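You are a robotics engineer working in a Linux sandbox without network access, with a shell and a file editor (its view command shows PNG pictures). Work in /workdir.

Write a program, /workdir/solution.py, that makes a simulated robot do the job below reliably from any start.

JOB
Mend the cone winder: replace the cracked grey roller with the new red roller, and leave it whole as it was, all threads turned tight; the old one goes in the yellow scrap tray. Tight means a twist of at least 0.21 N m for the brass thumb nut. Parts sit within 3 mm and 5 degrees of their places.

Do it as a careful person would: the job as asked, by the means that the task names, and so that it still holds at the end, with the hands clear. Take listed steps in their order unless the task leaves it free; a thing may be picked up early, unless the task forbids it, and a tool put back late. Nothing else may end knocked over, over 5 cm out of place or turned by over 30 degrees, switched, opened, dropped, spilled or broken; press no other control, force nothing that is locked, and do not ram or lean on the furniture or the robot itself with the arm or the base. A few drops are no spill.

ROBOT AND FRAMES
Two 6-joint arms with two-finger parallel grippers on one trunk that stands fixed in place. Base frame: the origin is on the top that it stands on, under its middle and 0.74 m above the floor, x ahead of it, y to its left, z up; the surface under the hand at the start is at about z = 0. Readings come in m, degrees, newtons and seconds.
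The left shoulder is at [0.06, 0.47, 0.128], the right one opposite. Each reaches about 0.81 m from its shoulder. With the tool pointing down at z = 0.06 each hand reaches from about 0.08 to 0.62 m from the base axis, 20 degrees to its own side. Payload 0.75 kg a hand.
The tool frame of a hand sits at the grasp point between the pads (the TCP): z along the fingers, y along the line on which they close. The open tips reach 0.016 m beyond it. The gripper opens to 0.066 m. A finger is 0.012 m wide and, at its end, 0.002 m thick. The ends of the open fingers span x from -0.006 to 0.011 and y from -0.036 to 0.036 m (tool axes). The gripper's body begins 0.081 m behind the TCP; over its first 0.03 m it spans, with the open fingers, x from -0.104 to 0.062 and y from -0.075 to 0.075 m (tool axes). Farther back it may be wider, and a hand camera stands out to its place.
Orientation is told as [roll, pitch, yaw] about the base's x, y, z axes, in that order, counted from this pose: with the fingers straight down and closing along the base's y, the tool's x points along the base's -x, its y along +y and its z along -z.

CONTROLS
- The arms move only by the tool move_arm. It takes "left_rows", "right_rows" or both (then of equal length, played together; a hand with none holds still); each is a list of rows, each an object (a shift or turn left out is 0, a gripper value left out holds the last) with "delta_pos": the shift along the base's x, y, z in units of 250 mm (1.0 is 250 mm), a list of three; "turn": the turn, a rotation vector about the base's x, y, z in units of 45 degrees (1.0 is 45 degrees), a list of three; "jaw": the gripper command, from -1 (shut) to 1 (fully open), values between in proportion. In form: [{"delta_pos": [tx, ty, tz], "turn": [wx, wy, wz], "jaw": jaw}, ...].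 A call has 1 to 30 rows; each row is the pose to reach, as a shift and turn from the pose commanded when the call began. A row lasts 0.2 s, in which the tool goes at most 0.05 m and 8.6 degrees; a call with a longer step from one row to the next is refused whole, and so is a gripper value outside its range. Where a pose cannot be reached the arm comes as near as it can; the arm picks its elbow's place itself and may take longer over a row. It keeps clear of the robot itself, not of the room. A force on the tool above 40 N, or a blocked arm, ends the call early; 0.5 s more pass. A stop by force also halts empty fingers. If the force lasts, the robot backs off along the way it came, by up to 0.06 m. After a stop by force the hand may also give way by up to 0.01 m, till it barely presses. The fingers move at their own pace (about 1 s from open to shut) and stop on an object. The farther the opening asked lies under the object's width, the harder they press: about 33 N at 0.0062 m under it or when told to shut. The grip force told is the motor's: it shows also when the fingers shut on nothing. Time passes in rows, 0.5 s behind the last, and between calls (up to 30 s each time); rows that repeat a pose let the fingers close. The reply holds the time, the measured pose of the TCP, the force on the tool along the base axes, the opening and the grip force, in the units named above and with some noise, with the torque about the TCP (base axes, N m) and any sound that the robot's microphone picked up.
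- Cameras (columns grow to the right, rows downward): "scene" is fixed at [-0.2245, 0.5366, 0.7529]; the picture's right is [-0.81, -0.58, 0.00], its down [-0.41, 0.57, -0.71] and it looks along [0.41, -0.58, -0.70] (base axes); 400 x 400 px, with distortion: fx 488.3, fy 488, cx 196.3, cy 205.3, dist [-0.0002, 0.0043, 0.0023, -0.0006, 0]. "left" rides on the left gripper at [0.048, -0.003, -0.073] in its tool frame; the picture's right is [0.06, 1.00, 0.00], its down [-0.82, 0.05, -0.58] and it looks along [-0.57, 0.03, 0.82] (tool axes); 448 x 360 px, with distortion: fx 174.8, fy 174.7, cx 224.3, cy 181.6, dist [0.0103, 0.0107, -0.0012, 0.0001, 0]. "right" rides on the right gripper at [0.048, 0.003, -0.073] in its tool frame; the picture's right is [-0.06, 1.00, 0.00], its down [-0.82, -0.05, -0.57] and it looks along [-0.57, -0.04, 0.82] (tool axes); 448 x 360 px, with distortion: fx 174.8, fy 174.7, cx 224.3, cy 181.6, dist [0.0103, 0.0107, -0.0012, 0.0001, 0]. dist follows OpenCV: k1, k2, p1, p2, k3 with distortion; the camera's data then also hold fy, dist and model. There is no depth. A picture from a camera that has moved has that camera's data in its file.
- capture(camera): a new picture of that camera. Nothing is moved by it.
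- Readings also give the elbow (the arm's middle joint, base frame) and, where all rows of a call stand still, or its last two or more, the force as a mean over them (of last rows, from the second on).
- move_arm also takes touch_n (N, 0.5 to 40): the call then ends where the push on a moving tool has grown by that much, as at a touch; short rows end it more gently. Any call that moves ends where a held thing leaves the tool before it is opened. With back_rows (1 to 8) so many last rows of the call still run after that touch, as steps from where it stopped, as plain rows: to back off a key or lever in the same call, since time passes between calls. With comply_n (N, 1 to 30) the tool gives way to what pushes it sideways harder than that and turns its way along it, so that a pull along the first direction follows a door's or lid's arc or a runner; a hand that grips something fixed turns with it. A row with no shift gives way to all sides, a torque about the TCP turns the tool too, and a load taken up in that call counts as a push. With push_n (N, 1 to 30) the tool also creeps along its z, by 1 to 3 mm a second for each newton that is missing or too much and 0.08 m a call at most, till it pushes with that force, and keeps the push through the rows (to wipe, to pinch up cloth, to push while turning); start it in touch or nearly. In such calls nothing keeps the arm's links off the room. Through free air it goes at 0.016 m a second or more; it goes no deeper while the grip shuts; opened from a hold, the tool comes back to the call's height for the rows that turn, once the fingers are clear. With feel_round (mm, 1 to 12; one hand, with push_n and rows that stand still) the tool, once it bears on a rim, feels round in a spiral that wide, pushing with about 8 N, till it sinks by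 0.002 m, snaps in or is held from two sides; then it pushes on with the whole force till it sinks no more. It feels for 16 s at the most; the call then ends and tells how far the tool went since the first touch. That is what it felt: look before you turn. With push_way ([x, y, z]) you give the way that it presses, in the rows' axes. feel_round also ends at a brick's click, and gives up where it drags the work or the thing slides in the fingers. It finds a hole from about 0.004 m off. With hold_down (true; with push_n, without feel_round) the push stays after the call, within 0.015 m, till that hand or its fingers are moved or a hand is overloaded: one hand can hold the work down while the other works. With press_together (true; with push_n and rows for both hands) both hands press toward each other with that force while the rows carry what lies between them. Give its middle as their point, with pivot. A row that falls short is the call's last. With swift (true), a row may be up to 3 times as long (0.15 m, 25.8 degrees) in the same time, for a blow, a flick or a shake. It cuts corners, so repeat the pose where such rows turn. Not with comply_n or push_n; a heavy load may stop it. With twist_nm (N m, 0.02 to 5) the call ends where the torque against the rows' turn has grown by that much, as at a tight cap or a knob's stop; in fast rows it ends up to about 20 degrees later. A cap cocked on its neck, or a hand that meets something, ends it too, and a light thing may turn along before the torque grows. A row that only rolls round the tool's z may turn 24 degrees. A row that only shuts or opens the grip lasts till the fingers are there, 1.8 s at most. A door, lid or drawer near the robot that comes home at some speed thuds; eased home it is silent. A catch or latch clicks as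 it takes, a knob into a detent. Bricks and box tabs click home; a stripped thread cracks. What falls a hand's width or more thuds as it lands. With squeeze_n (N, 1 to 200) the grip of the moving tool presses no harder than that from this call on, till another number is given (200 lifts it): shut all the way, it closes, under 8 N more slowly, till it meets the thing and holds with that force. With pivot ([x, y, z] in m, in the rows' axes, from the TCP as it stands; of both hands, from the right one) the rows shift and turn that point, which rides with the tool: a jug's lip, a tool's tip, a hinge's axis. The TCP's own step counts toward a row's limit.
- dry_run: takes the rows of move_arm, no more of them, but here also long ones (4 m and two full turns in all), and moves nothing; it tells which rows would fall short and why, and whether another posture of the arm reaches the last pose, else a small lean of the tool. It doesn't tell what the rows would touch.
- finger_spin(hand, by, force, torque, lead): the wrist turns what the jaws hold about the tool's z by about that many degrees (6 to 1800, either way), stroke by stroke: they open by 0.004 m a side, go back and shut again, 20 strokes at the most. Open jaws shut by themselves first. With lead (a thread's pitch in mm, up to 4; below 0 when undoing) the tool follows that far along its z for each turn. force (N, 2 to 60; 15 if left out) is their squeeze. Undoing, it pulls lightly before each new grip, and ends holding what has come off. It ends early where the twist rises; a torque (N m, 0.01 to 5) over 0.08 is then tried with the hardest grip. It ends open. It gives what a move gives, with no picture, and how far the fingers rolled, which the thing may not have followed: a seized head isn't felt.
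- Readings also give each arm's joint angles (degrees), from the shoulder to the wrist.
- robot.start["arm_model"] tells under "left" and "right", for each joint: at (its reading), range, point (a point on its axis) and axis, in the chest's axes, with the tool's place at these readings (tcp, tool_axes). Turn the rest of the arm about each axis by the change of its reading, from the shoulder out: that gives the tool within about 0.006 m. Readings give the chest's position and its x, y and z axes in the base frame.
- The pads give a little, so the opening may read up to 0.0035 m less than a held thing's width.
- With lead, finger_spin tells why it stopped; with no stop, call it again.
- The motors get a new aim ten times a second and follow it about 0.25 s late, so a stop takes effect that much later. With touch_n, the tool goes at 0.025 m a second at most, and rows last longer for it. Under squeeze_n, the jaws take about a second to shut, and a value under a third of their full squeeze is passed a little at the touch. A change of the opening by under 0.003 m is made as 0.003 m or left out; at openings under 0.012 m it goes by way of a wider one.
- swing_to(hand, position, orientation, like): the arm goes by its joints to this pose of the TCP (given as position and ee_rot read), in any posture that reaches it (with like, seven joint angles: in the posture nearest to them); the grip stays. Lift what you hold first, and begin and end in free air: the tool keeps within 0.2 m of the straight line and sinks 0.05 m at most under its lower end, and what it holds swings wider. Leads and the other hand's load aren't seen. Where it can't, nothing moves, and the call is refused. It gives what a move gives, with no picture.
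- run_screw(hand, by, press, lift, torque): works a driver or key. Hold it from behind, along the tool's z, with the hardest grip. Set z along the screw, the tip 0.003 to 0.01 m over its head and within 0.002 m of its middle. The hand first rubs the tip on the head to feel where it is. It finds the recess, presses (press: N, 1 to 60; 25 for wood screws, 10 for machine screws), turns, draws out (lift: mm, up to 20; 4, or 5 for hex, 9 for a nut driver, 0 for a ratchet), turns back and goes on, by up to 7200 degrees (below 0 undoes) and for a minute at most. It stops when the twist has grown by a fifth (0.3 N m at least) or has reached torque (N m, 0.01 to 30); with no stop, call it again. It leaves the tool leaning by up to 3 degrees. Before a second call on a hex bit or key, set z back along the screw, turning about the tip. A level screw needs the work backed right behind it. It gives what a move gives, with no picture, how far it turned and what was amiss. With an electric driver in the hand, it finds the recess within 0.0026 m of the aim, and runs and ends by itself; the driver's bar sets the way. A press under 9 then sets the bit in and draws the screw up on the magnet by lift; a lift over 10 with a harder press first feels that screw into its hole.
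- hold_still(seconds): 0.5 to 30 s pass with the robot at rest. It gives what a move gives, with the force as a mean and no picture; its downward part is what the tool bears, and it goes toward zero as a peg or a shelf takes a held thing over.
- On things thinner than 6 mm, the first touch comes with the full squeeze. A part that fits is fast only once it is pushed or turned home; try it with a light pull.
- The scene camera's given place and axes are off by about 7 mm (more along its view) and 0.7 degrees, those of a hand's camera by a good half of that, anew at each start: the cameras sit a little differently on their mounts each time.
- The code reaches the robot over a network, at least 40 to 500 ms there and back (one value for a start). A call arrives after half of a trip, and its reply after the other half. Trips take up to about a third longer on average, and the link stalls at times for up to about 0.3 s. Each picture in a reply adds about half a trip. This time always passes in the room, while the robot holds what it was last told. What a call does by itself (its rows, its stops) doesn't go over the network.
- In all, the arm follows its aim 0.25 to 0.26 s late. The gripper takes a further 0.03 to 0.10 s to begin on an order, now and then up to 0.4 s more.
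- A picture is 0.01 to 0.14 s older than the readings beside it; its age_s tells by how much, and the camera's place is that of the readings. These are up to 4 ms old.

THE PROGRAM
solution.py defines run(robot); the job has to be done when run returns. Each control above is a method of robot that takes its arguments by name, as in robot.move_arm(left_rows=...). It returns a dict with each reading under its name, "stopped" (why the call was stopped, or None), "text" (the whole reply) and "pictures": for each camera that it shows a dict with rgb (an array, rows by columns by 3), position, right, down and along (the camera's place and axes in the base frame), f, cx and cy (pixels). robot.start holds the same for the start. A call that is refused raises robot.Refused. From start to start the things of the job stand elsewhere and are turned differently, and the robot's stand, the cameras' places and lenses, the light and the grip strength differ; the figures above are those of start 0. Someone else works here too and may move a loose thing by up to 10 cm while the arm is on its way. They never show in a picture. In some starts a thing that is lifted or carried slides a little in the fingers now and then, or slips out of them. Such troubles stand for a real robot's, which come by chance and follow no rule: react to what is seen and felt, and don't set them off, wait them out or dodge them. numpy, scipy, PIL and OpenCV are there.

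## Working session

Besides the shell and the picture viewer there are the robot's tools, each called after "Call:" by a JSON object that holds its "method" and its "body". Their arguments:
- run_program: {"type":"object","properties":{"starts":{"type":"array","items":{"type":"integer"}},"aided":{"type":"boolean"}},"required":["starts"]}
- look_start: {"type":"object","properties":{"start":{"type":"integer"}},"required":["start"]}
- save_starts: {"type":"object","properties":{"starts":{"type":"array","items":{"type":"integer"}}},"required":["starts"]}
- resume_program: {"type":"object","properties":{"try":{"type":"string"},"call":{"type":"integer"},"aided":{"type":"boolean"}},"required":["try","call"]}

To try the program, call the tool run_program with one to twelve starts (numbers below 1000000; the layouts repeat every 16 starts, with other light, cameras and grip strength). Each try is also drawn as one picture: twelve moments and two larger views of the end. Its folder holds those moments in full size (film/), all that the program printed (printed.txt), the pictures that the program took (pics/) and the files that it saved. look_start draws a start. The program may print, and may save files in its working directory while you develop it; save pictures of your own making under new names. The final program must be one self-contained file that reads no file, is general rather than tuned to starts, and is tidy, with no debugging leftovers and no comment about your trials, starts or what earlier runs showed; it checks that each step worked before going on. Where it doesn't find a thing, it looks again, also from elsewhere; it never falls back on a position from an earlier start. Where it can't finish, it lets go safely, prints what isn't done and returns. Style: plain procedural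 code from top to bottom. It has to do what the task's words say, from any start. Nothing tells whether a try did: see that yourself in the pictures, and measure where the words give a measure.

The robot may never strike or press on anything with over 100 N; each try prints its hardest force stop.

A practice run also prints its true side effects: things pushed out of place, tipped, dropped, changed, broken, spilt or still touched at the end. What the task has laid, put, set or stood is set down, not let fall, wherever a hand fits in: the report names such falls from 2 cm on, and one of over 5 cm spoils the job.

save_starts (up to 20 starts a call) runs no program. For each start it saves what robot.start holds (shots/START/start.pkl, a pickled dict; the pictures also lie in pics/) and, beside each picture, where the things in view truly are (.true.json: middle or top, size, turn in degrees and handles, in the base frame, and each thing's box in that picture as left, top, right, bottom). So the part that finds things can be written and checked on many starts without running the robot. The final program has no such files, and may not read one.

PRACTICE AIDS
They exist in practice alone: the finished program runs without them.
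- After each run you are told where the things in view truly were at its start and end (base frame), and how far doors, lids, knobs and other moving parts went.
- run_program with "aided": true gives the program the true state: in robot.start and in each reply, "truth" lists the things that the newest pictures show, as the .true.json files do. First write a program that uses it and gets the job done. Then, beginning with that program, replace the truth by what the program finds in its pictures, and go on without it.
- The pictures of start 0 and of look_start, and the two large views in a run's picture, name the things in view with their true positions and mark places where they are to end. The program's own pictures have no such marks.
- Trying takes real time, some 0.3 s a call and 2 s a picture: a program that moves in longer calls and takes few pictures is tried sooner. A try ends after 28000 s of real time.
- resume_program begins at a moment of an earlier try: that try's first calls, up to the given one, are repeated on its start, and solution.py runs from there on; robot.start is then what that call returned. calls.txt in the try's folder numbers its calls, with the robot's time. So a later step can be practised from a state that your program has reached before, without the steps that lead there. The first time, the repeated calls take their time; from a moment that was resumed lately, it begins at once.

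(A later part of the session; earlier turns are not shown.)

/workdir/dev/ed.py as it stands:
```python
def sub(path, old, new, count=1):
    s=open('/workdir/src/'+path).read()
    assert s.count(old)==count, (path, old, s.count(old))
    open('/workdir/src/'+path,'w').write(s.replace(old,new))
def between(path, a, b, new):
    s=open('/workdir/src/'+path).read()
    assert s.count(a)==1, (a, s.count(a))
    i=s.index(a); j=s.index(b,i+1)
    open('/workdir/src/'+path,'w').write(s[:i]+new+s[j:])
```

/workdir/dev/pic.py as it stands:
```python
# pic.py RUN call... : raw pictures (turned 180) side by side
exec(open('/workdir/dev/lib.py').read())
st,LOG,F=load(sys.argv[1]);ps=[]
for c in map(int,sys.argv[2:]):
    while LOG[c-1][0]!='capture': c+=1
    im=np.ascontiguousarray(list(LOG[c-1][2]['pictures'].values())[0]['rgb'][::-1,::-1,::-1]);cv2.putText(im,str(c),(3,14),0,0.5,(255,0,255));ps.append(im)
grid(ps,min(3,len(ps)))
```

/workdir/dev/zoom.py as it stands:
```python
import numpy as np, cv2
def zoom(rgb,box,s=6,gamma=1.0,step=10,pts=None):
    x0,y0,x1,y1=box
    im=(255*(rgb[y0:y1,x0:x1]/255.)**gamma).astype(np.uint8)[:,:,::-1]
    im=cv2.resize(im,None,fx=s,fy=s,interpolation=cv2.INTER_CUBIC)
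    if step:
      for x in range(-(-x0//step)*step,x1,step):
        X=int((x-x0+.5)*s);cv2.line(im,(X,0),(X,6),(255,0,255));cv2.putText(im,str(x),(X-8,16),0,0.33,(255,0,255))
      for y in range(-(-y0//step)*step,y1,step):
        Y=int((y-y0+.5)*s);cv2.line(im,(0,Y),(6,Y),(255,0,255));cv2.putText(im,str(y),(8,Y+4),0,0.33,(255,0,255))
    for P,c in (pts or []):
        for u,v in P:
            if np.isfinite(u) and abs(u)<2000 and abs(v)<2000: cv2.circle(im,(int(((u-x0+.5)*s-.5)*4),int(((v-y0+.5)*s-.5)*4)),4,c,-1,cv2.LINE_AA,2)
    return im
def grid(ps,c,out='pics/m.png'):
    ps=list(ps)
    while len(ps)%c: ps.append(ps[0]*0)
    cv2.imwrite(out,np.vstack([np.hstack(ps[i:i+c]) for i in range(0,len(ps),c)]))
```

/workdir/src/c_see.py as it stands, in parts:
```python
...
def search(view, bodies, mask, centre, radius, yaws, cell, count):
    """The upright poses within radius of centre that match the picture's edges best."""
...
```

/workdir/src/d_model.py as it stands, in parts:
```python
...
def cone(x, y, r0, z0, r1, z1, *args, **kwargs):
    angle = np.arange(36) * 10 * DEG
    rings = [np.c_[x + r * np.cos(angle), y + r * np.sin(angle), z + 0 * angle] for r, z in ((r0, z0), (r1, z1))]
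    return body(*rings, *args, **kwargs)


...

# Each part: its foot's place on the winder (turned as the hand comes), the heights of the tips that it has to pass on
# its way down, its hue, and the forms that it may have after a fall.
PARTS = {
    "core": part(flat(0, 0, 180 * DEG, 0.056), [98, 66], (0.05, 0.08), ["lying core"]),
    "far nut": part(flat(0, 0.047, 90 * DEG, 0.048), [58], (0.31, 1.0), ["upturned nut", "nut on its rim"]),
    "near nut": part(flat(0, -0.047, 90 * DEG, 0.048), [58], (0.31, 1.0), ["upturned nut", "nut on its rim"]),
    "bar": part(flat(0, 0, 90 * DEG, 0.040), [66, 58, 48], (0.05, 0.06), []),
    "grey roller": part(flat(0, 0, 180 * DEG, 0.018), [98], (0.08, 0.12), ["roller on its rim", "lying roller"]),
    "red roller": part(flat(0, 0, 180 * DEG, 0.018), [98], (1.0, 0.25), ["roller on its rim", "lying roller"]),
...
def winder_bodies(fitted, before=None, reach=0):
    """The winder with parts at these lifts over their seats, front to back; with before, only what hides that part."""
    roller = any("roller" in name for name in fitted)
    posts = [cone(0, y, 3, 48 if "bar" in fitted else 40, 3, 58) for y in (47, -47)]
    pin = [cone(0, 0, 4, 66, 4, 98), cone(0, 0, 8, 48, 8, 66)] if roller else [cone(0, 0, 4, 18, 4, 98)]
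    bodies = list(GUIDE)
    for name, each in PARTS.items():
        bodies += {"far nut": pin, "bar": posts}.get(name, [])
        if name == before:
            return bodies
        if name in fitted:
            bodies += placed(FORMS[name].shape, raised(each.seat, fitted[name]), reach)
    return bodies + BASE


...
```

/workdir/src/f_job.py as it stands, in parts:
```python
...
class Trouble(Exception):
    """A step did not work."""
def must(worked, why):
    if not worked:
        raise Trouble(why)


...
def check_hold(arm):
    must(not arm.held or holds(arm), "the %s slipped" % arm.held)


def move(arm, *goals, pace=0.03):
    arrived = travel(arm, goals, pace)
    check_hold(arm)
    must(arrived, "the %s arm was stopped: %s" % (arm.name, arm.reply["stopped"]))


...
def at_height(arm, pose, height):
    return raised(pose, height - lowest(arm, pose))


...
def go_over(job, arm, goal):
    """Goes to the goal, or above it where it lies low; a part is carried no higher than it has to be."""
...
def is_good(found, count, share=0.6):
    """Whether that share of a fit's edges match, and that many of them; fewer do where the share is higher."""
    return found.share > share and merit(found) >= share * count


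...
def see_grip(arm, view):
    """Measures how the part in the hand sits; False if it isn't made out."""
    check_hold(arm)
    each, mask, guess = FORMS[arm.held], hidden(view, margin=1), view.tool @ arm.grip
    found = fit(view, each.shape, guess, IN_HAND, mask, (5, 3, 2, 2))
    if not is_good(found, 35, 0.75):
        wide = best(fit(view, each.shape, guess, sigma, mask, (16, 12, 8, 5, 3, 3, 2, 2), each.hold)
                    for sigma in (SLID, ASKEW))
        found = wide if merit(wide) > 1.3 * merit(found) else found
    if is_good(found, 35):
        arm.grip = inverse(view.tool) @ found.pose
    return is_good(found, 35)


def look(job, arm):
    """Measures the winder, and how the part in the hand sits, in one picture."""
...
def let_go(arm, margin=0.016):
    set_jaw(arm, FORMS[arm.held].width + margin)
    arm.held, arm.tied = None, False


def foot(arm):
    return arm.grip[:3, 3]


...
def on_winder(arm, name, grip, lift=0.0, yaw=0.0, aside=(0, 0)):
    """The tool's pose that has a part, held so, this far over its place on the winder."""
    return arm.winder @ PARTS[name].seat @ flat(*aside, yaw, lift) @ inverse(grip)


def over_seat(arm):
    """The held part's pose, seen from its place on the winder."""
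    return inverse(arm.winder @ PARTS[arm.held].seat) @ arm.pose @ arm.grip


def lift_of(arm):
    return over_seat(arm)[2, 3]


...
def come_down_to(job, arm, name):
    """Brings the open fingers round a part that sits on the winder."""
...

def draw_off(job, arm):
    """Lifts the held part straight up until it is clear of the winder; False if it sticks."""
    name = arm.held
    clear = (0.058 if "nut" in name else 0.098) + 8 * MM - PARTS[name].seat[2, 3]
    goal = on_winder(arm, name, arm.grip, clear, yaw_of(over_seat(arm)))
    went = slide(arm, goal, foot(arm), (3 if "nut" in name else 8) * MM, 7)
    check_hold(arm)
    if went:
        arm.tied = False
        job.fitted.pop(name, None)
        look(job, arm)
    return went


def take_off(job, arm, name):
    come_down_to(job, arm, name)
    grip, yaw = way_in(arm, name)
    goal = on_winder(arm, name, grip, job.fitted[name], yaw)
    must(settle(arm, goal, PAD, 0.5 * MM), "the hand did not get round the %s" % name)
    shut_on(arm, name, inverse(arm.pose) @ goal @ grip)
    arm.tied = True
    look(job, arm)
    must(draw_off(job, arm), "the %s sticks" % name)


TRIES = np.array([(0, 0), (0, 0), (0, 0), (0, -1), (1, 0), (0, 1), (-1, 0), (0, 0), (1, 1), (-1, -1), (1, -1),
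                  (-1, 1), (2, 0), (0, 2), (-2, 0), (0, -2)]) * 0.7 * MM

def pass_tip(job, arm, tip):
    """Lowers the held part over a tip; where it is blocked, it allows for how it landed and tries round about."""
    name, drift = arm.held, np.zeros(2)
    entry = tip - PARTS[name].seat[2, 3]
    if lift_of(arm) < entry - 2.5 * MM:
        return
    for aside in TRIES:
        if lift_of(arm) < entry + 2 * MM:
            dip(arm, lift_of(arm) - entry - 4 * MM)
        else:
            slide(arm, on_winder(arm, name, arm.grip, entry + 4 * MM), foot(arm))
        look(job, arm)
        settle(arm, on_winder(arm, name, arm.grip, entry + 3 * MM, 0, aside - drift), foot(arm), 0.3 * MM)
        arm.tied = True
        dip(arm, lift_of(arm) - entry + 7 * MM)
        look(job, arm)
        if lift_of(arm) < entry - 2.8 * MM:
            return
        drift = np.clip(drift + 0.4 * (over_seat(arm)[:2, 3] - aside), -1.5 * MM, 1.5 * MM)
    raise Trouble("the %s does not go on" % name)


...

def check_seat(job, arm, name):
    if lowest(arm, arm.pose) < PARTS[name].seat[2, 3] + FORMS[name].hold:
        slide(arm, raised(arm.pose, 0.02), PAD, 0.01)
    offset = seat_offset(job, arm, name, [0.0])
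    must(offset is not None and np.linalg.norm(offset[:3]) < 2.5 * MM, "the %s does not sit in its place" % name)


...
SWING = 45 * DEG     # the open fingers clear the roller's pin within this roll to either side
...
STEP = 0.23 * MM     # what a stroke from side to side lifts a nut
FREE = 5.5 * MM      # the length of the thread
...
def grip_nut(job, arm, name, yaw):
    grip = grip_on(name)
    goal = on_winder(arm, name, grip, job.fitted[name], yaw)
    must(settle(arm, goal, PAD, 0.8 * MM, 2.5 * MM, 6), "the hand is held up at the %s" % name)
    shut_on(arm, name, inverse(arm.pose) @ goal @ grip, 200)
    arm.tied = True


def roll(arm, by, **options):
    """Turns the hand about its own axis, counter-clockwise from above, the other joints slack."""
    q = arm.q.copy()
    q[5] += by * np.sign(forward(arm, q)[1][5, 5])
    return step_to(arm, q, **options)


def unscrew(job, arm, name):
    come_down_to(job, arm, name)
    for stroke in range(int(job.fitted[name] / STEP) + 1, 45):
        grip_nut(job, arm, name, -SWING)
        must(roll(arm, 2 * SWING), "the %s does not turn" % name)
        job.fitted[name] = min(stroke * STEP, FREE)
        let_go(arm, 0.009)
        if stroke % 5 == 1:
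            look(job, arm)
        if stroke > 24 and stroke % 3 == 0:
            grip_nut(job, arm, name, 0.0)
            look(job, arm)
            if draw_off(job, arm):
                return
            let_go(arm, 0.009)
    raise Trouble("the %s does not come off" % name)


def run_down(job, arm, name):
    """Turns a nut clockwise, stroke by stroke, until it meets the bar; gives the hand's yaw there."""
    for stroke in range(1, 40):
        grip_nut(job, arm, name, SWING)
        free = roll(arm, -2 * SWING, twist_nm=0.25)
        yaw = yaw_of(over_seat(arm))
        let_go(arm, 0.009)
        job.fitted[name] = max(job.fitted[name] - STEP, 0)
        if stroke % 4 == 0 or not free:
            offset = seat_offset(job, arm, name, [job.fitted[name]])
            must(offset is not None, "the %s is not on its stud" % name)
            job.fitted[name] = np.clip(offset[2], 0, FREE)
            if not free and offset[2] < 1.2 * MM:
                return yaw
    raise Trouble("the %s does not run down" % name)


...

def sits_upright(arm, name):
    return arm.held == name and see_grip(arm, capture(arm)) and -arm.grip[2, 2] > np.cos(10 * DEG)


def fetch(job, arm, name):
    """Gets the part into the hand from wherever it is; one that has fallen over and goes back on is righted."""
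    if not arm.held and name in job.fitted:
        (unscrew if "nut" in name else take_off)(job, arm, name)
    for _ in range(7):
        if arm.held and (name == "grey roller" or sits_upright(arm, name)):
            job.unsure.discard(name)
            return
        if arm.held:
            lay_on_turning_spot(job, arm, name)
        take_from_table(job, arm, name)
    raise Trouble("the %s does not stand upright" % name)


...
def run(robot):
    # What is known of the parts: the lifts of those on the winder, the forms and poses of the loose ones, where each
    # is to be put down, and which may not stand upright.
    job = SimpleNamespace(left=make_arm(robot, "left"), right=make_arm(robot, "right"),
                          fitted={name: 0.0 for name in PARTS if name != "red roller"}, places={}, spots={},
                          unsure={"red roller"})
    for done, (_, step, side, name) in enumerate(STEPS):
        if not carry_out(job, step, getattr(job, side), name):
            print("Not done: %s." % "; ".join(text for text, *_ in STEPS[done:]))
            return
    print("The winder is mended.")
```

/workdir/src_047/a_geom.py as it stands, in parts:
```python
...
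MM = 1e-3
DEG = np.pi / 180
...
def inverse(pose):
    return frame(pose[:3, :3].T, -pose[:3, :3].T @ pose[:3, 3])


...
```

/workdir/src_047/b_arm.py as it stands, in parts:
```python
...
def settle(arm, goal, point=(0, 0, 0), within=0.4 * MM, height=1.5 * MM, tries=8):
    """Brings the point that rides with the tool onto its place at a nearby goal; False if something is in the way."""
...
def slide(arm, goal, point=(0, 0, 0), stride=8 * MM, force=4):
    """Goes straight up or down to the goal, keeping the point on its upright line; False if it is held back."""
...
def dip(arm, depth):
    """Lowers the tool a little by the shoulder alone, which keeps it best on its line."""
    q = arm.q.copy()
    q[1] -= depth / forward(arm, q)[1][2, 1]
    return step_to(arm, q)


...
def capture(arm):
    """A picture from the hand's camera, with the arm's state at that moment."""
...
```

```bash
cd /workdir && cat > dev/bias2.py <<'E'
import re,sys,glob,numpy as np
np.set_printoptions(precision=2,suppress=True,linewidth=200)
def vals(l,key):
    m=re.search(key+r' \[([^\]]*)\]',l);return np.array([float(v) for v in m.group(1).replace('|',' ').split()]) if m else None
YAW={'core':180,'red roller':180,'bar':90,'far nut':90,'near nut':90}
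LOW={'core':7,'red roller':70,'bar':6,'far nut':7,'near nut':7}
rows=[]
for f in sorted(glob.glob('runs/0[2-5]*/trace.txt')):
    L=open(f).read().split('\n');cur=None;first={};last={}
    if not any('survey True right' in l for l in L[:5]): continue
    for l in L:
        m=re.match(r" *\d+ (park|refit|screw_on|scrap) \['(.*)'\]",l)
        if m: cur=m.groups()
        if cur and cur[1] in YAW and ' held ' in l and 'seat' in l:
            s=vals(l,'seat');sh=float(re.search(r'held (\S+)/',l).group(1))
            if sh<0.6: continue
            a=np.radians(YAW[cur[1]]);w=np.array([[np.cos(a),-np.sin(a)],[np.sin(a),np.cos(a)]])@s[:2]
            if cur[0]=='park': first.setdefault(cur[1],w)
            elif s[2]<LOW[cur[1]]: last.setdefault(cur[1],w)
    N=['core','far nut','near nut','bar'];M=['red roller','bar','far nut','near nut','core']
    if all(n in first for n in N) and all(n in last for n in M):
        rows.append(np.r_[[first[n] for n in N]+[last[n] for n in M]]);print(f[5:-10].ljust(12),' '.join('%4.1f,%4.1f |'%tuple(v) for v in rows[-1]))
R=np.array(rows)
print('mean',R.mean(0).T);print('sd',R.std(0).T)
for k in (0,1): print(np.corrcoef(R[:,:,k].T))
E
python3 dev/bias2.py
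```

```text
035_start12  -0.0,-0.2 | -0.0,-0.1 |  0.6,-1.0 | -0.1, 0.0 | -0.7,-0.6 |  1.0, 0.8 |  0.6, 0.1 |  0.3,-1.3 |  0.8, 0.4 |
035_start16  -1.3,-0.5 | -0.2,-0.1 |  0.1,-0.4 | -0.6, 0.4 | -0.4,-0.9 |  0.9,-0.5 | -0.7, 0.5 | -0.1,-0.6 | -0.4,-1.4 |
037_start1    0.2,-0.2 | -0.7, 0.3 |  0.7, 0.1 | -0.1, 0.3 | -0.1,-0.2 |  0.2, 0.1 | -1.1, 1.1 |  0.9, 0.6 |  0.6,-0.5 |
042_start22  -0.8, 0.0 | -0.2,-0.4 | -2.4, 1.1 |  0.7,-0.4 | -1.0, 0.1 |  1.5,-0.4 |  0.3,-0.6 |  1.5, 0.4 | -0.0,-0.6 |
042_start30   0.4,-0.0 | -0.6, 0.2 |  0.3, 0.6 |  0.2, 0.1 |  0.1,-0.0 |  1.1, 0.3 | -0.5, 0.4 |  1.1,-0.0 |  1.3,-0.8 |
042_start31  -0.7, 0.3 | -0.6, 0.1 | -0.0,-0.6 |  0.9,-0.2 | -0.4,-0.5 |  1.1,-1.0 | -0.8,-0.2 |  0.6,-0.5 |  0.3,-0.1 |
048_start20  -1.0,-0.3 | -0.2, 0.1 |  0.2,-0.7 |  1.0,-0.0 | -1.3, 0.4 |  1.2,-0.8 | -0.2, 0.3 |  0.1,-1.0 | -0.5, 0.2 |
056_start19  -0.5,-0.7 | -0.5, 0.0 |  0.2,-0.6 | -0.9, 0.3 | -0.2,-0.5 |  0.8,-0.6 | -0.6, 0.6 | -0.0,-1.1 |  0.7,-0.7 |
056_start23  -0.4,-0.5 |  0.1, 0.8 |  0.7, 0.3 | -0.3,-0.2 | -0.3,-0.1 |  1.1,-0.1 |  0.1, 0.6 |  1.0, 0.6 |  0.7,-0.5 |
057_start32  -0.7, 0.0 |  0.0, 0.4 | -0.3,-0.9 |  0.8, 0.3 | -0.4, 0.4 |  1.1,-0.1 | -0.1, 0.1 | -0.2,-0.9 | -1.2,-0.2 |
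057_start33   0.1, 0.5 | -0.4, 0.5 |  1.1, 0.4 |  0.9, 0.3 |  0.2, 0.8 |  1.3, 0.5 |  0.0, 0.6 |  1.6, 0.1 |  1.1, 1.0 |
057_start34  -0.8, 0.8 | -0.0,-0.1 |  1.7, 0.8 |  1.4,-0.4 | -0.7, 0.6 | -0.5, 0.5 | -0.3, 0.3 |  1.7,-0.1 | -0.9, 0.3 |
057_start36  -0.6, 0.9 | -0.4,-0.3 |  1.3, 0.3 | -2.8,-0.2 | -0.8, 1.1 |  1.0,-0.8 | -0.6, 0.7 |  1.0,-0.1 |  0.1, 0.6 |
057_start38   0.2,-0.1 | -0.7, 0.0 |  0.6, 0.2 |  0.5,-0.0 |  0.1, 0.1 |  0.8,-0.6 |  0.2, 0.5 |  0.3, 0.1 |  0.6,-0.0 |
057_start39   0.1, 0.5 | -0.1,-0.5 | -0.5,-1.0 |  0.2, 0.9 |  0.1,-0.1 |  1.0,-0.7 |  0.1,-0.1 | -0.8,-1.2 |  0.9, 0.3 |
mean [[-0.39 -0.3   0.29  0.12 -0.39  0.91 -0.24  0.6   0.27]
 [ 0.03  0.06 -0.09  0.08  0.04 -0.23  0.33 -0.33 -0.13]]
sd [[0.5  0.27 0.91 1.   0.43 0.47 0.45 0.71 0.72]
 [0.46 0.33 0.67 0.34 0.53 0.54 0.4  0.63 0.6 ]]
[[ 1.   -0.41  0.2   0.02  0.71 -0.01  0.18  0.08  0.79]
 [-0.41  1.   -0.09  0.14 -0.42  0.02  0.55 -0.11 -0.43]
 [ 0.2  -0.09  1.   -0.21  0.2  -0.57 -0.26  0.23  0.07]
 [ 0.02  0.14 -0.21  1.    0.02 -0.1   0.28  0.12 -0.21]
 [ 0.71 -0.42  0.2   0.02  1.   -0.05 -0.12 -0.11  0.62]
 [-0.01  0.02 -0.57 -0.1  -0.05  1.    0.35 -0.2   0.27]
 [ 0.18  0.55 -0.26  0.28 -0.12  0.35  1.   -0.04  0.1 ]
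 [ 0.08 -0.11  0.23  0.12 -0.11 -0.2  -0.04  1.    0.09]
 [ 0.79 -0.43  0.07 -0.21  0.62  0.27  0.1   0.09  1.  ]]
[[ 1.   -0.33  0.29 -0.16  0.69  0.06 -0.16  0.11  0.69]
 [-0.33  1.    0.06 -0.06  0.05  0.34  0.46  0.37 -0.06]
 [ 0.29  0.06  1.   -0.58  0.43  0.25  0.09  0.85 -0.05]
 [-0.16 -0.06 -0.58  1.   -0.27 -0.08  0.19 -0.45 -0.07]
 [ 0.69  0.05  0.43 -0.27  1.    0.08  0.13  0.29  0.66]
 [ 0.06  0.34  0.25 -0.08  0.08  1.    0.18  0.17  0.18]
 [-0.16  0.46  0.09  0.19  0.13  0.18  1.    0.3  -0.03]
 [ 0.11  0.37  0.85 -0.45  0.29  0.17  0.3   1.   -0.13]
 [ 0.69 -0.06 -0.05 -0.07  0.66  0.18 -0.03 -0.13  1.  ]]
```

```bash
cd /workdir && for r in 057_start36 042_start22 057_start38; do echo $r; n=$(grep -n "refit \['bar" runs/$r/trace.txt | head -1 | cut -d: -f1); tail -n +$n runs/$r/trace.txt | awk '/screw_on/{exit} /dip [0-9]/{d=1;b=$(NF-2);next} d&&/look/{print b,$0;d=0}' | sed 's/look f[0-9]* //; s/W \[[^]]*\]//' | cut -c1-150; done; for r in runs/057_start3[2-9]; do n=$(grep -n "park \['bar" $r/trace.txt | head -1 | cut -d: -f1); tail -n +$n $r/trace.txt | grep -m3 -E " held | grip " | sed 's/look f[0-9]* //; s/W \[[^]]*\]//' | cut -c1-150; done
```

```text
057_start36
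7.8  661    1.00/285  held 0.77/192 grip [1.5 -0.1 0.6 | -0.0 -0.0 -0.1] seat [-0.5 0.2 25.6 | -0.1 0.0 -0.4]
7.3  667    0.99/290  held 0.50/135 grip [1.5 -0.1 0.5 | -0.1 -0.1 -0.1] seat [-0.6 -0.0 25.4 | -0.3 0.2 0.1]
9.4  679    0.99/293  held 0.53/140 grip [1.5 -0.2 0.5 | -0.2 -0.3 -0.1] seat [-0.3 0.9 25.4 | -0.1 0.2 0.0]
7.3  691    0.99/279  held 0.77/191 grip [1.5 -0.1 0.7 | -0.2 -0.1 -0.1] seat [0.2 -1.2 25.6 | -0.6 0.2 0.0]
0.0  703    0.98/271  held 0.78/193 grip [1.5 -0.2 0.6 | -0.2 -0.2 -0.1] seat [0.6 -0.6 19.5 | -0.5 0.1 -0.0]
0.4  710    0.97/262  held 0.70/178 grip [0.8 -0.2 0.9 | -0.3 -0.4 -0.1] seat [-0.8 -0.8 10.3 | -1.3 -0.0 0.0]
0.0  722    0.96/273  held 0.62/159 grip [0.8 -0.1 0.8 | -0.3 -0.6 -0.1] seat [-0.8 -1.0 1.8 | -1.0 0.2 0.0]
042_start22
10.0  621    0.99/317  held 0.76/188 grip [0.4 -0.3 -0.1 | -0.0 -0.5 -0.2] seat [-1.8 -1.2 25.3 | -1.0 0.8 0.3]
8.6  633    0.97/310  held 0.72/180 grip [0.5 -0.3 0.1 | -0.2 -1.0 -0.2] seat [-1.4 0.3 25.2 | -0.8 -0.1 -0.3]
8.1  645    0.99/323  held 0.69/172 grip [0.5 -0.3 0.1 | -0.2 -1.5 -0.3] seat [-0.5 0.4 25.1 | -0.5 0.2 0.0]
8.4  657    1.00/318  held 0.72/181 grip [0.5 -0.4 0.1 | -0.2 -1.5 -0.3] seat [0.9 1.0 24.7 | -0.1 -0.0 -0.0]
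7.7  669    0.99/323  held 0.72/180 grip [0.5 -0.3 0.1 | -0.3 -1.6 -0.2] seat [-0.5 1.1 25.3 | -0.2 0.2 0.1]
6.1  681    0.99/320  held 0.70/176 grip [0.5 -0.3 0.1 | -0.3 -1.6 -0.2] seat [-0.1 1.9 25.1 | 0.1 0.3 -0.1]
7.1  688    1.00/323  held 0.73/182 grip [0.5 -0.3 0.1 | -0.2 -1.7 -0.2] seat [0.2 -0.3 25.2 | -0.6 0.5 -0.1]
8.0  700    1.00/322  held 0.74/185 grip [0.5 -0.3 0.2 | -0.2 -1.8 -0.2] seat [0.1 1.0 25.2 | 0.5 0.7 -0.1]
7.8  712    0.99/317  held 0.71/179 grip [0.5 -0.3 0.1 | -0.2 -1.6 -0.2] seat [0.2 1.1 25.1 | -0.1 0.2 -0.0]
6.7  724    0.99/323  held 0.71/177 grip [0.5 -0.3 0.2 | -0.2 -1.9 -0.2] seat [-0.7 0.3 25.2 | -0.3 -0.0 0.1]
6.3  736    1.00/316  held 0.73/185 grip [0.5 -0.4 0.2 | -0.1 -2.1 -0.2] seat [0.9 0.8 24.9 | 0.0 0.2 -0.2]
9.2  748    0.99/322  held 0.73/186 grip [0.5 -0.3 0.2 | -0.2 -2.1 -0.2] seat [-0.9 1.5 25.3 | -0.4 0.1 -0.2]
7.3  760    0.99/315  held 0.71/181 grip [0.5 -0.4 0.3 | -0.1 -2.1 -0.2] seat [1.5 0.5 25.1 | -0.6 0.2 -0.2]
7.5  772    1.00/325  held 0.69/175 grip [0.5 -0.3 0.2 | -0.1 -2.1 -0.2] seat [-1.8 0.7 25.1 | -1.1 0.7 0.1]
0.0  800    0.99/320  held 0.71/180 grip [0.5 -0.3 0.9 | -0.1 -3.7 -0.2] seat [-0.8 -1.2 19.2 | -1.3 -0.9 -0.1]
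0.0  808    0.99/303  held 0.73/185 grip [0.5 -0.3 0.1 | -0.1 -2.6 -0.1] seat [-0.6 -1.3 10.4 | -1.9 2.3 -0.2]
7.4  813    0.96/289  held 0.65/159 grip [0.5 -0.4 1.5 | -0.1 -1.1 -0.1] seat [-0.4 -1.5 4.7 | -1.3 2.1 -0.2]
057_start38
0.6  651    0.85/281  held 0.76/208 grip [0.4 0.2 0.8 | -0.2 -0.4 -0.3] seat [-0.9 -1.0 18.2 | -1.0 0.5 -0.0]
0.0  663    0.76/242  held 0.76/207 grip [0.5 0.1 0.6 | -0.4 -1.4 -0.1] seat [-1.0 -1.0 10.9 | -1.8 -0.3 -0.1]
12.1  674    0.82/259  held 0.75/199 grip [0.6 0.1 1.4 | -0.6 -3.2 -0.2] seat [0.1 -0.6 8.7 | -1.4 -1.4 -0.1]
2.1  682    0.79/254  held 0.72/193 grip [0.5 0.2 0.9 | -0.6 -1.8 0.1] seat [-0.6 -0.8 -0.9 | -1.7 -0.7 -0.0]
 461   grip True f150 0.61/163 [-0.3 -0.3 1.6 | -0.3 -1.6 -0.0]
 461   0.99/275  held 0.61/163 grip [-0.3 -0.3 1.6 | -0.3 -1.6 -0.0] seat [0.3 -0.8 -0.2 | 0.3 -1.4 -0.3]
 471    grip False f154 0.67/164 [-0.3 -0.3 1.6 | -0.3 -1.6 -0.0]
 467   0.90/274  held 0.76/201 grip [-0.2 -0.2 -0.7 | -0.2 -0.5 -0.1] seat [0.3 -0.9 -1.6 | 0.2 -0.8 -0.1]
 477    1.00/261  held 0.79/208 grip [-0.1 -0.2 -0.4 | -0.1 0.0 -0.2] seat [-0.2 0.2 67.2 | -0.3 0.9 -0.4]
 482   grip True f155 0.70/185 [-0.1 -0.1 0.1 | -0.1 -1.3 -0.1]
 431   grip True f150 0.72/177 [-0.1 -0.5 1.3 | -0.0 -0.6 0.0]
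 431   0.93/311  held 0.72/177 grip [-0.1 -0.5 1.3 | -0.0 -0.6 0.0] seat [-0.4 -1.4 -0.9 | -0.1 -1.0 0.0]
 441    grip True f154 0.66/163 [0.0 -0.6 1.4 | -0.1 -0.5 -0.0]
 489   0.97/230  held 0.78/193 grip [-1.1 -0.4 1.1 | 0.5 -1.9 -0.2] seat [0.4 -1.0 0.4 | 0.0 -1.9 -0.3]
 499    grip True f179 0.71/175 [-1.0 -0.3 1.7 | 0.4 -3.2 -0.2]
 499    1.00/256  held 0.71/175 grip [-1.0 -0.3 1.7 | 0.4 -3.2 -0.2] seat [0.2 1.0 67.8 | 0.0 -0.9 -0.1]
 480   grip True f152 0.55/140 [0.2 -0.2 -1.0 | -0.6 -0.6 -0.2]
 480   0.96/224  held 0.55/140 grip [0.2 -0.2 -1.0 | -0.6 -0.6 -0.2] seat [0.6 0.4 -0.5 | 0.1 -0.5 0.1]
 491    0.99/257  held 0.81/201 grip [0.2 -0.1 -1.0 | -0.6 -0.9 -0.2] seat [-0.2 2.8 69.2 | 0.1 -0.4 -0.2]
 417   grip True f150 0.50/125 [0.2 -0.6 0.7 | 0.2 -0.4 -0.1]
 417   0.96/266  held 0.50/125 grip [0.2 -0.6 0.7 | 0.2 -0.4 -0.1] seat [-0.1 -1.3 -0.9 | 0.0 -0.3 -0.1]
 427    grip True f154 0.63/152 [0.5 -0.6 0.6 | 0.2 0.1 -0.2]
 444   grip True f150 0.73/197 [-0.2 0.2 -0.8 | -0.2 -0.6 0.2]
 444   0.78/242  held 0.73/197 grip [-0.2 0.2 -0.8 | -0.2 -0.6 0.2] seat [-0.0 -0.5 -0.7 | -0.1 -0.7 0.1]
 455    grip True f154 0.75/203 [-0.0 0.2 -0.0 | -0.2 -0.7 0.1]
 430   grip True f150 0.49/131 [-0.2 0.0 0.5 | -0.2 -0.4 -0.4]
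 430   1.00/209  held 0.49/131 grip [-0.2 0.0 0.5 | -0.2 -0.4 -0.4] seat [-0.4 -0.0 -0.6 | -0.1 -0.7 -0.3]
 440    1.00/237  held 0.85/236 grip [0.4 -0.0 0.5 | -0.2 -0.1 -0.5] seat [0.9 -0.2 66.2 | -0.4 0.6 -0.4]
```

```bash
cd /workdir && for n in "bar" "far nut" "near nut" "red roller" "core"; do echo "== $n"; for r in runs/057_start3[2-9] runs/042_*; do grep "seat $n f" $r/trace.txt | tail -1 | sed 's/.*seat [a-z ]*f[0-9]* //' ; done | tr '\n' ' '; echo; done; awk '$1>=455 && $1<=486' runs/057_start32/trace.txt | cut -c1-190; python3 dev/pic.py runs/057_start32 461 471 2>&1 | tail -1; cat dev/sf.py | head -20; cat dev/lib.py
```

```text
== bar
0.95/190 [0.4 -0.6 0.5 | 0.3 -1.0 -0.1] 0.94/173 [0.4 -0.9 -0.9 | 0.2 -0.3 -0.0] 0.88/141 [0.4 0.6 -0.8 | -0.0 -0.8 -0.1] 0.90/177 [0.3 0.5 0.2 | 0.1 -0.9 -0.4] 0.89/132 [-0.1 0.5 -0.9 | -0.4 -0.7 0.1] 0.91/162 [-0.1 -0.6 0.9 | 0.1 -0.4 -0.2] 0.92/159 [-0.2 -0.8 -0.3 | -0.0 -0.8 0.0] 0.96/154 [0.1 0.4 -1.0 | -0.2 -0.2 0.2] 0.89/174 [0.2 0.4 0.2 | 0.3 -1.2 -0.2] 0.91/164 [0.2 -0.8 -0.6 | 0.2 -0.2 -0.2] 0.89/136 [-0.5 -0.4 -0.6 | -0.0 -0.4 0.0] 
== far nut
0.87/72 [-0.2 0.2 -0.4 | -0.2 -0.2 -0.1] 0.92/78 [0.2 0.2 -0.8 | -0.2 -0.1 -0.1] 0.87/72 [-0.2 0.1 -0.3 | -0.1 -0.4 0.2] 0.88/76 [-0.1 0.3 0.0 | -0.2 -0.3 -0.1] 0.92/86 [0.2 0.5 -0.3 | -0.4 -0.2 -0.1] 0.91/78 [-0.1 0.4 -0.7 | -0.2 -0.3 -0.0] 0.91/80 [0.2 0.4 -0.7 | -0.1 -0.4 0.1] 0.85/80 [-0.0 0.3 -0.8 | -0.5 -0.2 0.1] 0.93/80 [0.1 0.2 -0.3 | -0.2 -0.3 0.0] 0.94/79 [0.3 0.3 -0.5 | -0.2 -0.2 -0.1] 0.86/70 [0.3 0.3 -0.5 | -0.3 -0.2 0.1] 
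== near nut
0.86/74 [-0.5 -0.1 -0.1 | -0.1 -0.1 0.0] 0.87/74 [-0.1 -0.5 -0.8 | 0.1 -0.2 -0.0] 0.82/67 [0.2 -0.3 -0.2 | 0.0 0.0 -0.1] 0.86/74 [-0.6 -0.1 0.5 | -0.1 -0.3 0.1] 0.86/80 [-0.2 0.0 0.1 | 0.0 -0.5 -0.1] 0.90/80 [-0.8 0.3 0.5 | -0.2 -0.5 0.1] 0.78/69 [0.3 -0.8 -0.5 | 0.1 0.1 -0.2] 0.85/84 [-0.4 0.2 -0.2 | 0.1 0.0 -0.1] 0.84/74 [-0.1 -0.5 -0.1 | 0.1 0.1 0.0] 0.81/69 [-0.1 -0.3 -0.4 | 0.1 -0.3 0.0] 0.84/68 [-0.3 -0.0 -0.4 | -0.1 -0.3 0.2] 
== red roller
0.92/44 [-0.1 0.3 -0.6 | 0.0 -0.1 -0.0] 0.93/51 [0.3 0.2 -1.1 | 0.0 -0.0 -0.1] 0.91/42 [-0.2 0.6 -0.4 | -0.1 -0.1 0.1] 0.95/38 [-0.3 0.5 -0.9 | 0.1 -0.1 -0.0] 0.94/46 [0.2 0.5 -0.1 | -0.1 -0.4 0.2] 1.00/57 [-0.1 0.1 -0.6 | -0.0 -0.2 0.0] 0.96/52 [0.1 0.5 -0.7 | -0.1 0.3 0.1] 0.93/52 [-0.2 0.5 -0.8 | 0.1 -0.4 0.1] 1.00/57 [0.3 0.7 -0.8 | -0.0 0.1 -0.1] 0.91/48 [0.4 0.5 -0.6 | -0.1 -0.1 0.1] 0.79/38 [0.3 0.2 0.1 | -0.0 -0.1 0.1] 
== core
0.89/124 [-0.3 0.5 -1.1 | -0.2 -0.1 -0.5] 0.82/127 [0.1 0.6 -0.5 | 0.0 0.1 -0.2] 0.84/116 [-0.2 0.1 -0.4 | -0.2 0.1 -0.3] 0.83/99 [-0.2 0.3 1.0 | -0.3 -0.2 -0.0] 0.77/122 [-0.3 -0.0 0.8 | -0.3 -0.2 0.1] 0.88/135 [0.6 0.3 -0.9 | -0.2 -0.0 -0.0] 0.86/135 [0.2 0.4 0.2 | 0.0 -0.1 -0.0] 0.85/146 [-0.4 0.1 -0.5 | 0.1 0.1 0.0] 0.91/142 [0.4 0.1 0.0 | -0.1 0.1 0.0] 0.87/132 [-0.2 0.3 0.6 | -0.1 0.1 0.2] 0.86/125 [0.4 -0.1 0.9 | -0.3 0.0 0.5] 
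 458   slide True [0.3 0.8 1.3 | -0.0 0.1 -0.1] w 41.0 F [1 6 6] b 0.5 Tz 0.07
 459   settle True [-0.4 -0.1 1.3 | -0.3 -0.0 0.3]
 461   grip True f150 0.61/163 [-0.3 -0.3 1.6 | -0.3 -1.6 -0.0]
 461   look f151 0.99/275 W [170.9 5.8 0.8 | -0.0 -0.2 -80.0] held 0.61/163 grip [-0.3 -0.3 1.6 | -0.3 -1.6 -0.0] seat [0.3 -0.8 -0.2 | 0.3 -1.4 -0.3]
 461   draw_off 
 470    slide True [-1.0 -1.5 -2.7 | -0.2 0.2 -0.0] w 25.2 F [-1 -6 -9] b 0.0 Tz -0.01
 471    grip False f154 0.67/164 [-0.3 -0.3 1.6 | -0.3 -1.6 -0.0]
 471    XX look: the bar is not to be seen in the hand
 471 recover ['bar']
 472  carried at 110
 473  grip True f157 0.65/157 [-0.3 -0.3 0.8 | -0.3 -0.4 -0.1]
 473  look f158 0.99/249 W [170.9 5.2 0.2 | 0.2 0.0 -79.9] held 0.65/157 grip [-0.3 -0.3 0.8 | -0.3 -0.4 -0.1] seat [0.0 1.2 70.3 | -0.9 -0.1 -0.5]
 473 park ['bar']
 474  grip True f161 0.65/158 [-0.3 -0.3 0.8 | -0.2 -0.4 -0.1]
 474  set_down ['bar']
 476   carried at 27
 482   slide False [-0.9 1.4 -9.7 | 0.8 1.1 -0.0] w 25.2 F [ 10 -10   8] b 10.5 Tz 0.04
 485  stands f164 0.79/190 [-0.8 0.5 -1.4 | 0.3 -1.0 0.1]
 485 prepare 
 485  retire 
FileNotFoundError: [Errno 2] No such file or directory: '/workdir/runs/runs/057_start32/log.pkl'
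# show fits: sf.py RUN [-z half] f1 f2 ...   (matched edge points, green = inlier)
exec(open('/workdir/dev/lib.py').read())
run=sys.argv[1];args=sys.argv[2:];half=None
if args[0]=='-z': half=int(args[1]);args=args[2:]
start,LOG,FITS=load(run)
ps=[]
for a in args:
    F=FITS[int(a.lstrip('f'))];v=view_of(LOG,F);uv=F['uv'];ok=np.abs(F['miss'])<0.7
    h=half or 180
    c=(uv.min(0)+uv.max(0))/2 if len(uv) else np.array([224,180])
    x0=int(np.clip(c[0]-h,0,448-2*h));y0=int(np.clip(c[1]-h,0,360-2*h))
    im=zoom(v.picture['rgb'],(x0,y0,x0+2*h,y0+2*h),s=480/(2*h),step=0,pts=[(uv[ok],(0,255,0)),(uv[~ok],(0,0,255))])
    im=np.ascontiguousarray(im[::-1,::-1]);cv2.putText(im,'%s call %d %.2f/%d'%(a,F['call'],F['share'],F['count']),(3,14),0,0.5,(255,0,255));ps.append(im)
grid(ps,min(3,len(ps)))
import glob,pickle,sys
src=''.join(open(f).read() for f in sorted(glob.glob('/workdir/src/[a-z]_*.py')))
exec(src)
sys.path.insert(0,'/workdir/dev')
from zoom import zoom,grid
np.set_printoptions(precision=2,suppress=True,linewidth=200)
def fmt(e): return '%s %s'%(np.round(e[:3]*1e3,1),np.round(e[3:]/DEG,2))
def load(run):
    start,LOG,FITS=pickle.load(open('/workdir/runs/%s/log.pkl'%run,'rb'))[:3]
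    return start,LOG,FITS
def view_of(LOG,F):
    pic=list(LOG[F['call']-1][2]['pictures'].values())[0]
    return SimpleNamespace(picture=pic,image=pic['rgb'].astype(np.float32),camera=F['camera'],tool=F['tool'],width=F['width'])
def ring(x,y,r,z,n=24):
    a=np.arange(n)*2*np.pi/n
    return np.c_[x+r*np.cos(a),y+r*np.sin(a),z+0*a]*MM
def ray(view,cam,uv):
    p=view.picture
    K=np.array([[p['f'],0,p['cx']],[0,p['fy'],p['cy']],[0,0,1]])
    n=cv2.undistortPoints(np.array(uv,float).reshape(-1,1,2),K,np.array(p['dist']))[:,0]
    return np.c_[n,np.ones(len(n))]@cam[:3,:3].T
def around(view,cam,pt,h):
    c=project(view,cam,np.array(pt)*MM).round().astype(int)
    x0=int(np.clip(c[0]-h,0,448-2*h));y0=int(np.clip(c[1]-h,0,360-2*h))
    return (x0,y0,x0+2*h,y0+2*h)

def replay(run,name='right'):
    """all views of one arm, with call numbers (cal at mean)"""
    st,LOG,F=load(run)
    rob=SimpleNamespace(start=st);arm=make_arm(rob,name);out={}
    for i,(n,k,r) in enumerate(LOG):
        if not isinstance(r,dict): continue
        if n=='capture':
            if k['camera']==name:
                rob.capture=lambda camera,r=r:r;out[i+1]=capture(arm)
        elif name+'_position' in r: take_reply(arm,r)
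    return arm,out,LOG,F
```

```bash
cd /workdir && python3 dev/sf.py 057_start32 -z 130 f150 f152 f154 && cp pics/m.png pics/m1.png; grep -n "seat bar" runs/057_start32/trace.txt runs/057_start34/trace.txt; cat dev/zoom.py
```

```text
runs/057_start32/trace.txt:218: 675  seat bar f336 0.95/190 [0.4 -0.6 0.5 | 0.3 -1.0 -0.1]
runs/057_start34/trace.txt:233: 671  seat bar f369 0.88/141 [0.4 0.6 -0.8 | -0.0 -0.8 -0.1]
import numpy as np, cv2
def zoom(rgb,box,s=6,gamma=1.0,step=10,pts=None):
    x0,y0,x1,y1=box
    im=(255*(rgb[y0:y1,x0:x1]/255.)**gamma).astype(np.uint8)[:,:,::-1]
    im=cv2.resize(im,None,fx=s,fy=s,interpolation=cv2.INTER_CUBIC)
    if step:
      for x in range(-(-x0//step)*step,x1,step):
        X=int((x-x0+.5)*s);cv2.line(im,(X,0),(X,6),(255,0,255));cv2.putText(im,str(x),(X-8,16),0,0.33,(255,0,255))
      for y in range(-(-y0//step)*step,y1,step):
        Y=int((y-y0+.5)*s);cv2.line(im,(0,Y),(6,Y),(255,0,255));cv2.putText(im,str(y),(8,Y+4),0,0.33,(255,0,255))
    for P,c in (pts or []):
        for u,v in P:
            if np.isfinite(u) and abs(u)<2000 and abs(v)<2000: cv2.circle(im,(int(((u-x0+.5)*s-.5)*4),int(((v-y0+.5)*s-.5)*4)),4,c,-1,cv2.LINE_AA,2)
    return im
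def grid(ps,c,out='pics/m.png'):
    ps=list(ps)
    while len(ps)%c: ps.append(ps[0]*0)
    cv2.imwrite(out,np.vstack([np.hstack(ps[i:i+c]) for i in range(0,len(ps),c)]))
```

View /workdir/pics/m1.png

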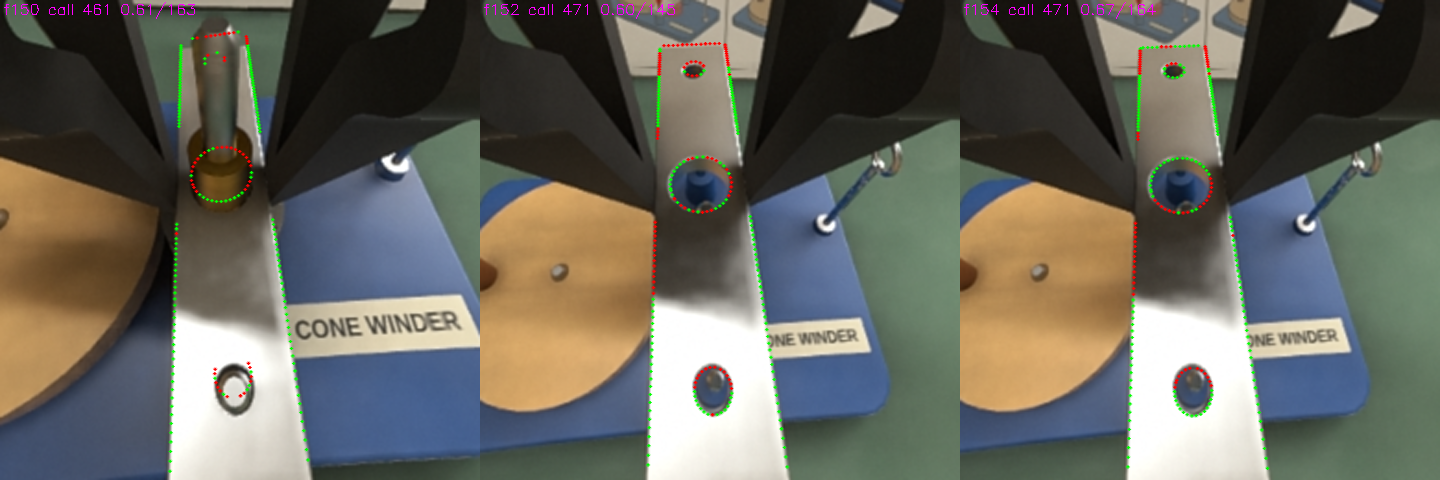

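```bash
cd /workdir && rm -rf src_057 && cp -r src src_057 && cat dev/ed.py && cat dev/t/res.sh && cat > /tmp/e1.py <<'E'
exec(open('/workdir/dev/ed.py').read())
M='src/d_model.py';J='src/f_job.py'
sub(M,'[98, 66], (0.05','[PIN_TOP, 66], (0.05')
sub(M,'0.018), [98],','0.018), [PIN_TOP],',2)
sub(M,'[58], (0.31, 1.0), ["upturned nut", "nut on its rim"]),','[STUD_TOP], (0.31, 1.0), FALLEN_NUT),',2)
sub(M,'[66, 58, 48]','[66, STUD_TOP, 48]')
sub(M,'["roller on its rim", "lying roller"]),','FALLEN_ROLLER),',2)
sub(M,'''# Each part: its foot's''','''PIN_TOP, STUD_TOP = 101, 58
FALLEN_NUT, FALLEN_ROLLER = ["upturned nut", "nut on its rim"], ["roller on its rim", "lying roller"]

# Each part: its foot's''')
sub(M,'40, 3, 58) for y','40, 3, STUD_TOP) for y')
sub(M,'cone(0, 0, 4, 66, 4, 98), cone(0, 0, 8, 48, 8, 66)] if roller else [cone(0, 0, 4, 18, 4, 98)]','cone(0, 0, 4, 66, 4, PIN_TOP), cone(0, 0, 8, 48, 8, 66)] if roller else [cone(0, 0, 4, 18, 4, PIN_TOP)]')
sub(J,'''    if is_good(found, 35):
        arm.grip = inverse(view.tool) @ found.pose
    return is_good(found, 35)
''','''    seen = is_good(found, 35) or is_good(found, 130, 0.45)
    if seen:
        arm.grip = inverse(view.tool) @ found.pose
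    return seen
''')
between(J,'def draw_off(','def take_off(','''def is_upright(arm):
    return -arm.grip[2, 2] > np.cos(10 * DEG)


def draw_off(job, arm):
    """Notes where the held part sits, and lifts it straight up until it is clear of the winder; False if it sticks."""
    name = arm.held
    if name in job.fitted:
        job.centres[name] = np.clip(over_seat(arm)[:2, 3], -1.5 * MM, 1.5 * MM)
    tip, stride, pulls = (STUD_TOP, 3, 1) if "nut" in name else (PIN_TOP, 8, 3)
    goal = at_height(arm, arm.pose, (tip + 8) * MM)
    went = any(slide(arm, goal, foot(arm), stride * MM, 7) for _ in range(pulls))
    check_hold(arm)
    if went:
        arm.tied = False
        job.fitted.pop(name, None)
        look(job, arm)
    return went


''')
between(J,'def pass_tip(','def check_seat(','''def pass_tip(job, arm, tip, centre):
    """Lowers the held part over a tip; where it is blocked, it allows for the hand's drift and tries round about."""
    name, drift = arm.held, np.zeros(2)
    entry = tip - PARTS[name].seat[2, 3]
    if lift_of(arm) < entry - 2.5 * MM:
        return
    for aside in centre + TRIES:
        if lift_of(arm) < entry + 2 * MM:
            dip(arm, lift_of(arm) - entry - 4 * MM)
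        else:
            slide(arm, on_winder(arm, name, arm.grip, entry + 4 * MM, 0, centre), foot(arm))
        look(job, arm)
        must(is_upright(arm), "the %s has turned in the fingers" % name)
        settle(arm, on_winder(arm, name, arm.grip, entry + 3 * MM, 0, aside - drift), foot(arm), 0.3 * MM)
        arm.tied = True
        dip(arm, lift_of(arm) - entry + 7 * MM)
        drift = np.clip(drift + 0.4 * (over_seat(arm)[:2, 3] - aside), -1.5 * MM, 1.5 * MM)
        look(job, arm)
        if lift_of(arm) < entry - 2.8 * MM:
            return
    raise Trouble("the %s does not go on" % name)


def put_on(job, arm):
    """Lowers the held part onto its place, a nut onto the start of its thread, and lets go."""
    name = arm.held
    rest, centre = FREE if "nut" in name else 0.0, job.centres.get(name, job.centres["core"])
    go_over(job, arm, on_winder(arm, name, arm.grip))
    look(job, arm)
    if rest:
        move(arm, on_winder(arm, name, arm.grip, 0.022), pace=0.02)
    for tip in PARTS[name].tips:
        pass_tip(job, arm, tip, centre)
    for _ in range(2 if rest else 4):
        if lift_of(arm) > rest + 1 * MM:
            goal = on_winder(arm, name, arm.grip, rest - 4 * MM, 0, centre)
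            slide(arm, goal, foot(arm), (3 if rest else 6) * MM, 6)
            look(job, arm)
    must(lift_of(arm) < 8 * MM, "the %s does not go down" % name)
    let_go(arm, 0.009 if rest else 0.016)
    job.fitted[name] = rest


''')
between(J,'def unscrew(','def run_down(','''def unscrew(job, arm, name):
    """Turns a nut counter-clockwise, stroke by stroke, and from the end of its thread on tries to lift it."""
    come_down_to(job, arm, name)
    for stroke in range(45):
        if job.fitted[name] == FREE and stroke % 3 == 0:
            grip_nut(job, arm, name, 0.0)
            look(job, arm)
            if draw_off(job, arm):
                return
            let_go(arm, 0.009)
        grip_nut(job, arm, name, -SWING)
        must(roll(arm, 2 * SWING), "the %s does not turn" % name)
        job.fitted[name] = min(job.fitted[name] + STEP, FREE)
        let_go(arm, 0.009)
        if stroke % 5 == 0:
            look(job, arm)
    raise Trouble("the %s does not come off" % name)


''')
sub(J,'''def sits_upright(arm, name):
    return arm.held == name and see_grip(arm, capture(arm)) and -arm.grip[2, 2] > np.cos(10 * DEG)


''','')
sub(J,'''        if arm.held and (name == "grey roller" or sits_upright(arm, name)):''','''        if arm.held and (name == "grey roller" or arm.held == name and see_grip(arm, capture(arm)) and is_upright(arm)):''')
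sub(J,'''    # What is known of the parts: the lifts of those on the winder, the forms and poses of the loose ones, where each
    # is to be put down, and which may not stand upright.
''','''    # What is known of the parts: the lifts of those on the winder, where over their seats they were seen to sit, the
    # forms and poses of the loose ones, where each is to be put down, and which may not stand upright.
''')
sub(J,'''places={}, spots={},
                          unsure=''','''centres={}, places={},
                          spots={}, unsure=''')
E
python3 /tmp/e1.py && grep -h "draw_off" -B3 runs/057_start3[2-4]/trace.txt | grep -E "roll|held" | cut -c1-170 | head -40; grep -c "roll True" runs/057_start3[2-4]/trace.txt
```

```text
def sub(path, old, new, count=1):
    s=open('/workdir/src/'+path).read()
    assert s.count(old)==count, (path, old, s.count(old))
    open('/workdir/src/'+path,'w').write(s.replace(old,new))
def between(path, a, b, new):
    s=open('/workdir/src/'+path).read()
    assert s.count(a)==1, (a, s.count(a))
    i=s.index(a); j=s.index(b,i+1)
    open('/workdir/src/'+path,'w').write(s[:i]+new+s[j:])
#!/bin/bash
# res.sh RUN IDX step side name
cat /workdir/dev/t/drop.py > /tmp/b.py
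cat >> /tmp/b.py <<X
def practice(job):
    again(job,$3,job.$4,'$5')
X
python3 /workdir/dev/resume.py $1 $2 /tmp/b.py
runs/057_start32/trace.txt:102
runs/057_start33/trace.txt:102
runs/057_start34/trace.txt:102Traceback (most recent call last):
  File "/tmp/e1.py", line 3, in <module>
    sub(M,'[98, 66], (0.05','[PIN_TOP, 66], (0.05')
    ~~~^^^^^^^^^^^^^^^^^^^^^^^^^^^^^^^^^^^^^^^^^^^^
  File "<string>", line 2, in sub
FileNotFoundError: [Errno 2] No such file or directory: '/workdir/src/src/d_model.py'
```

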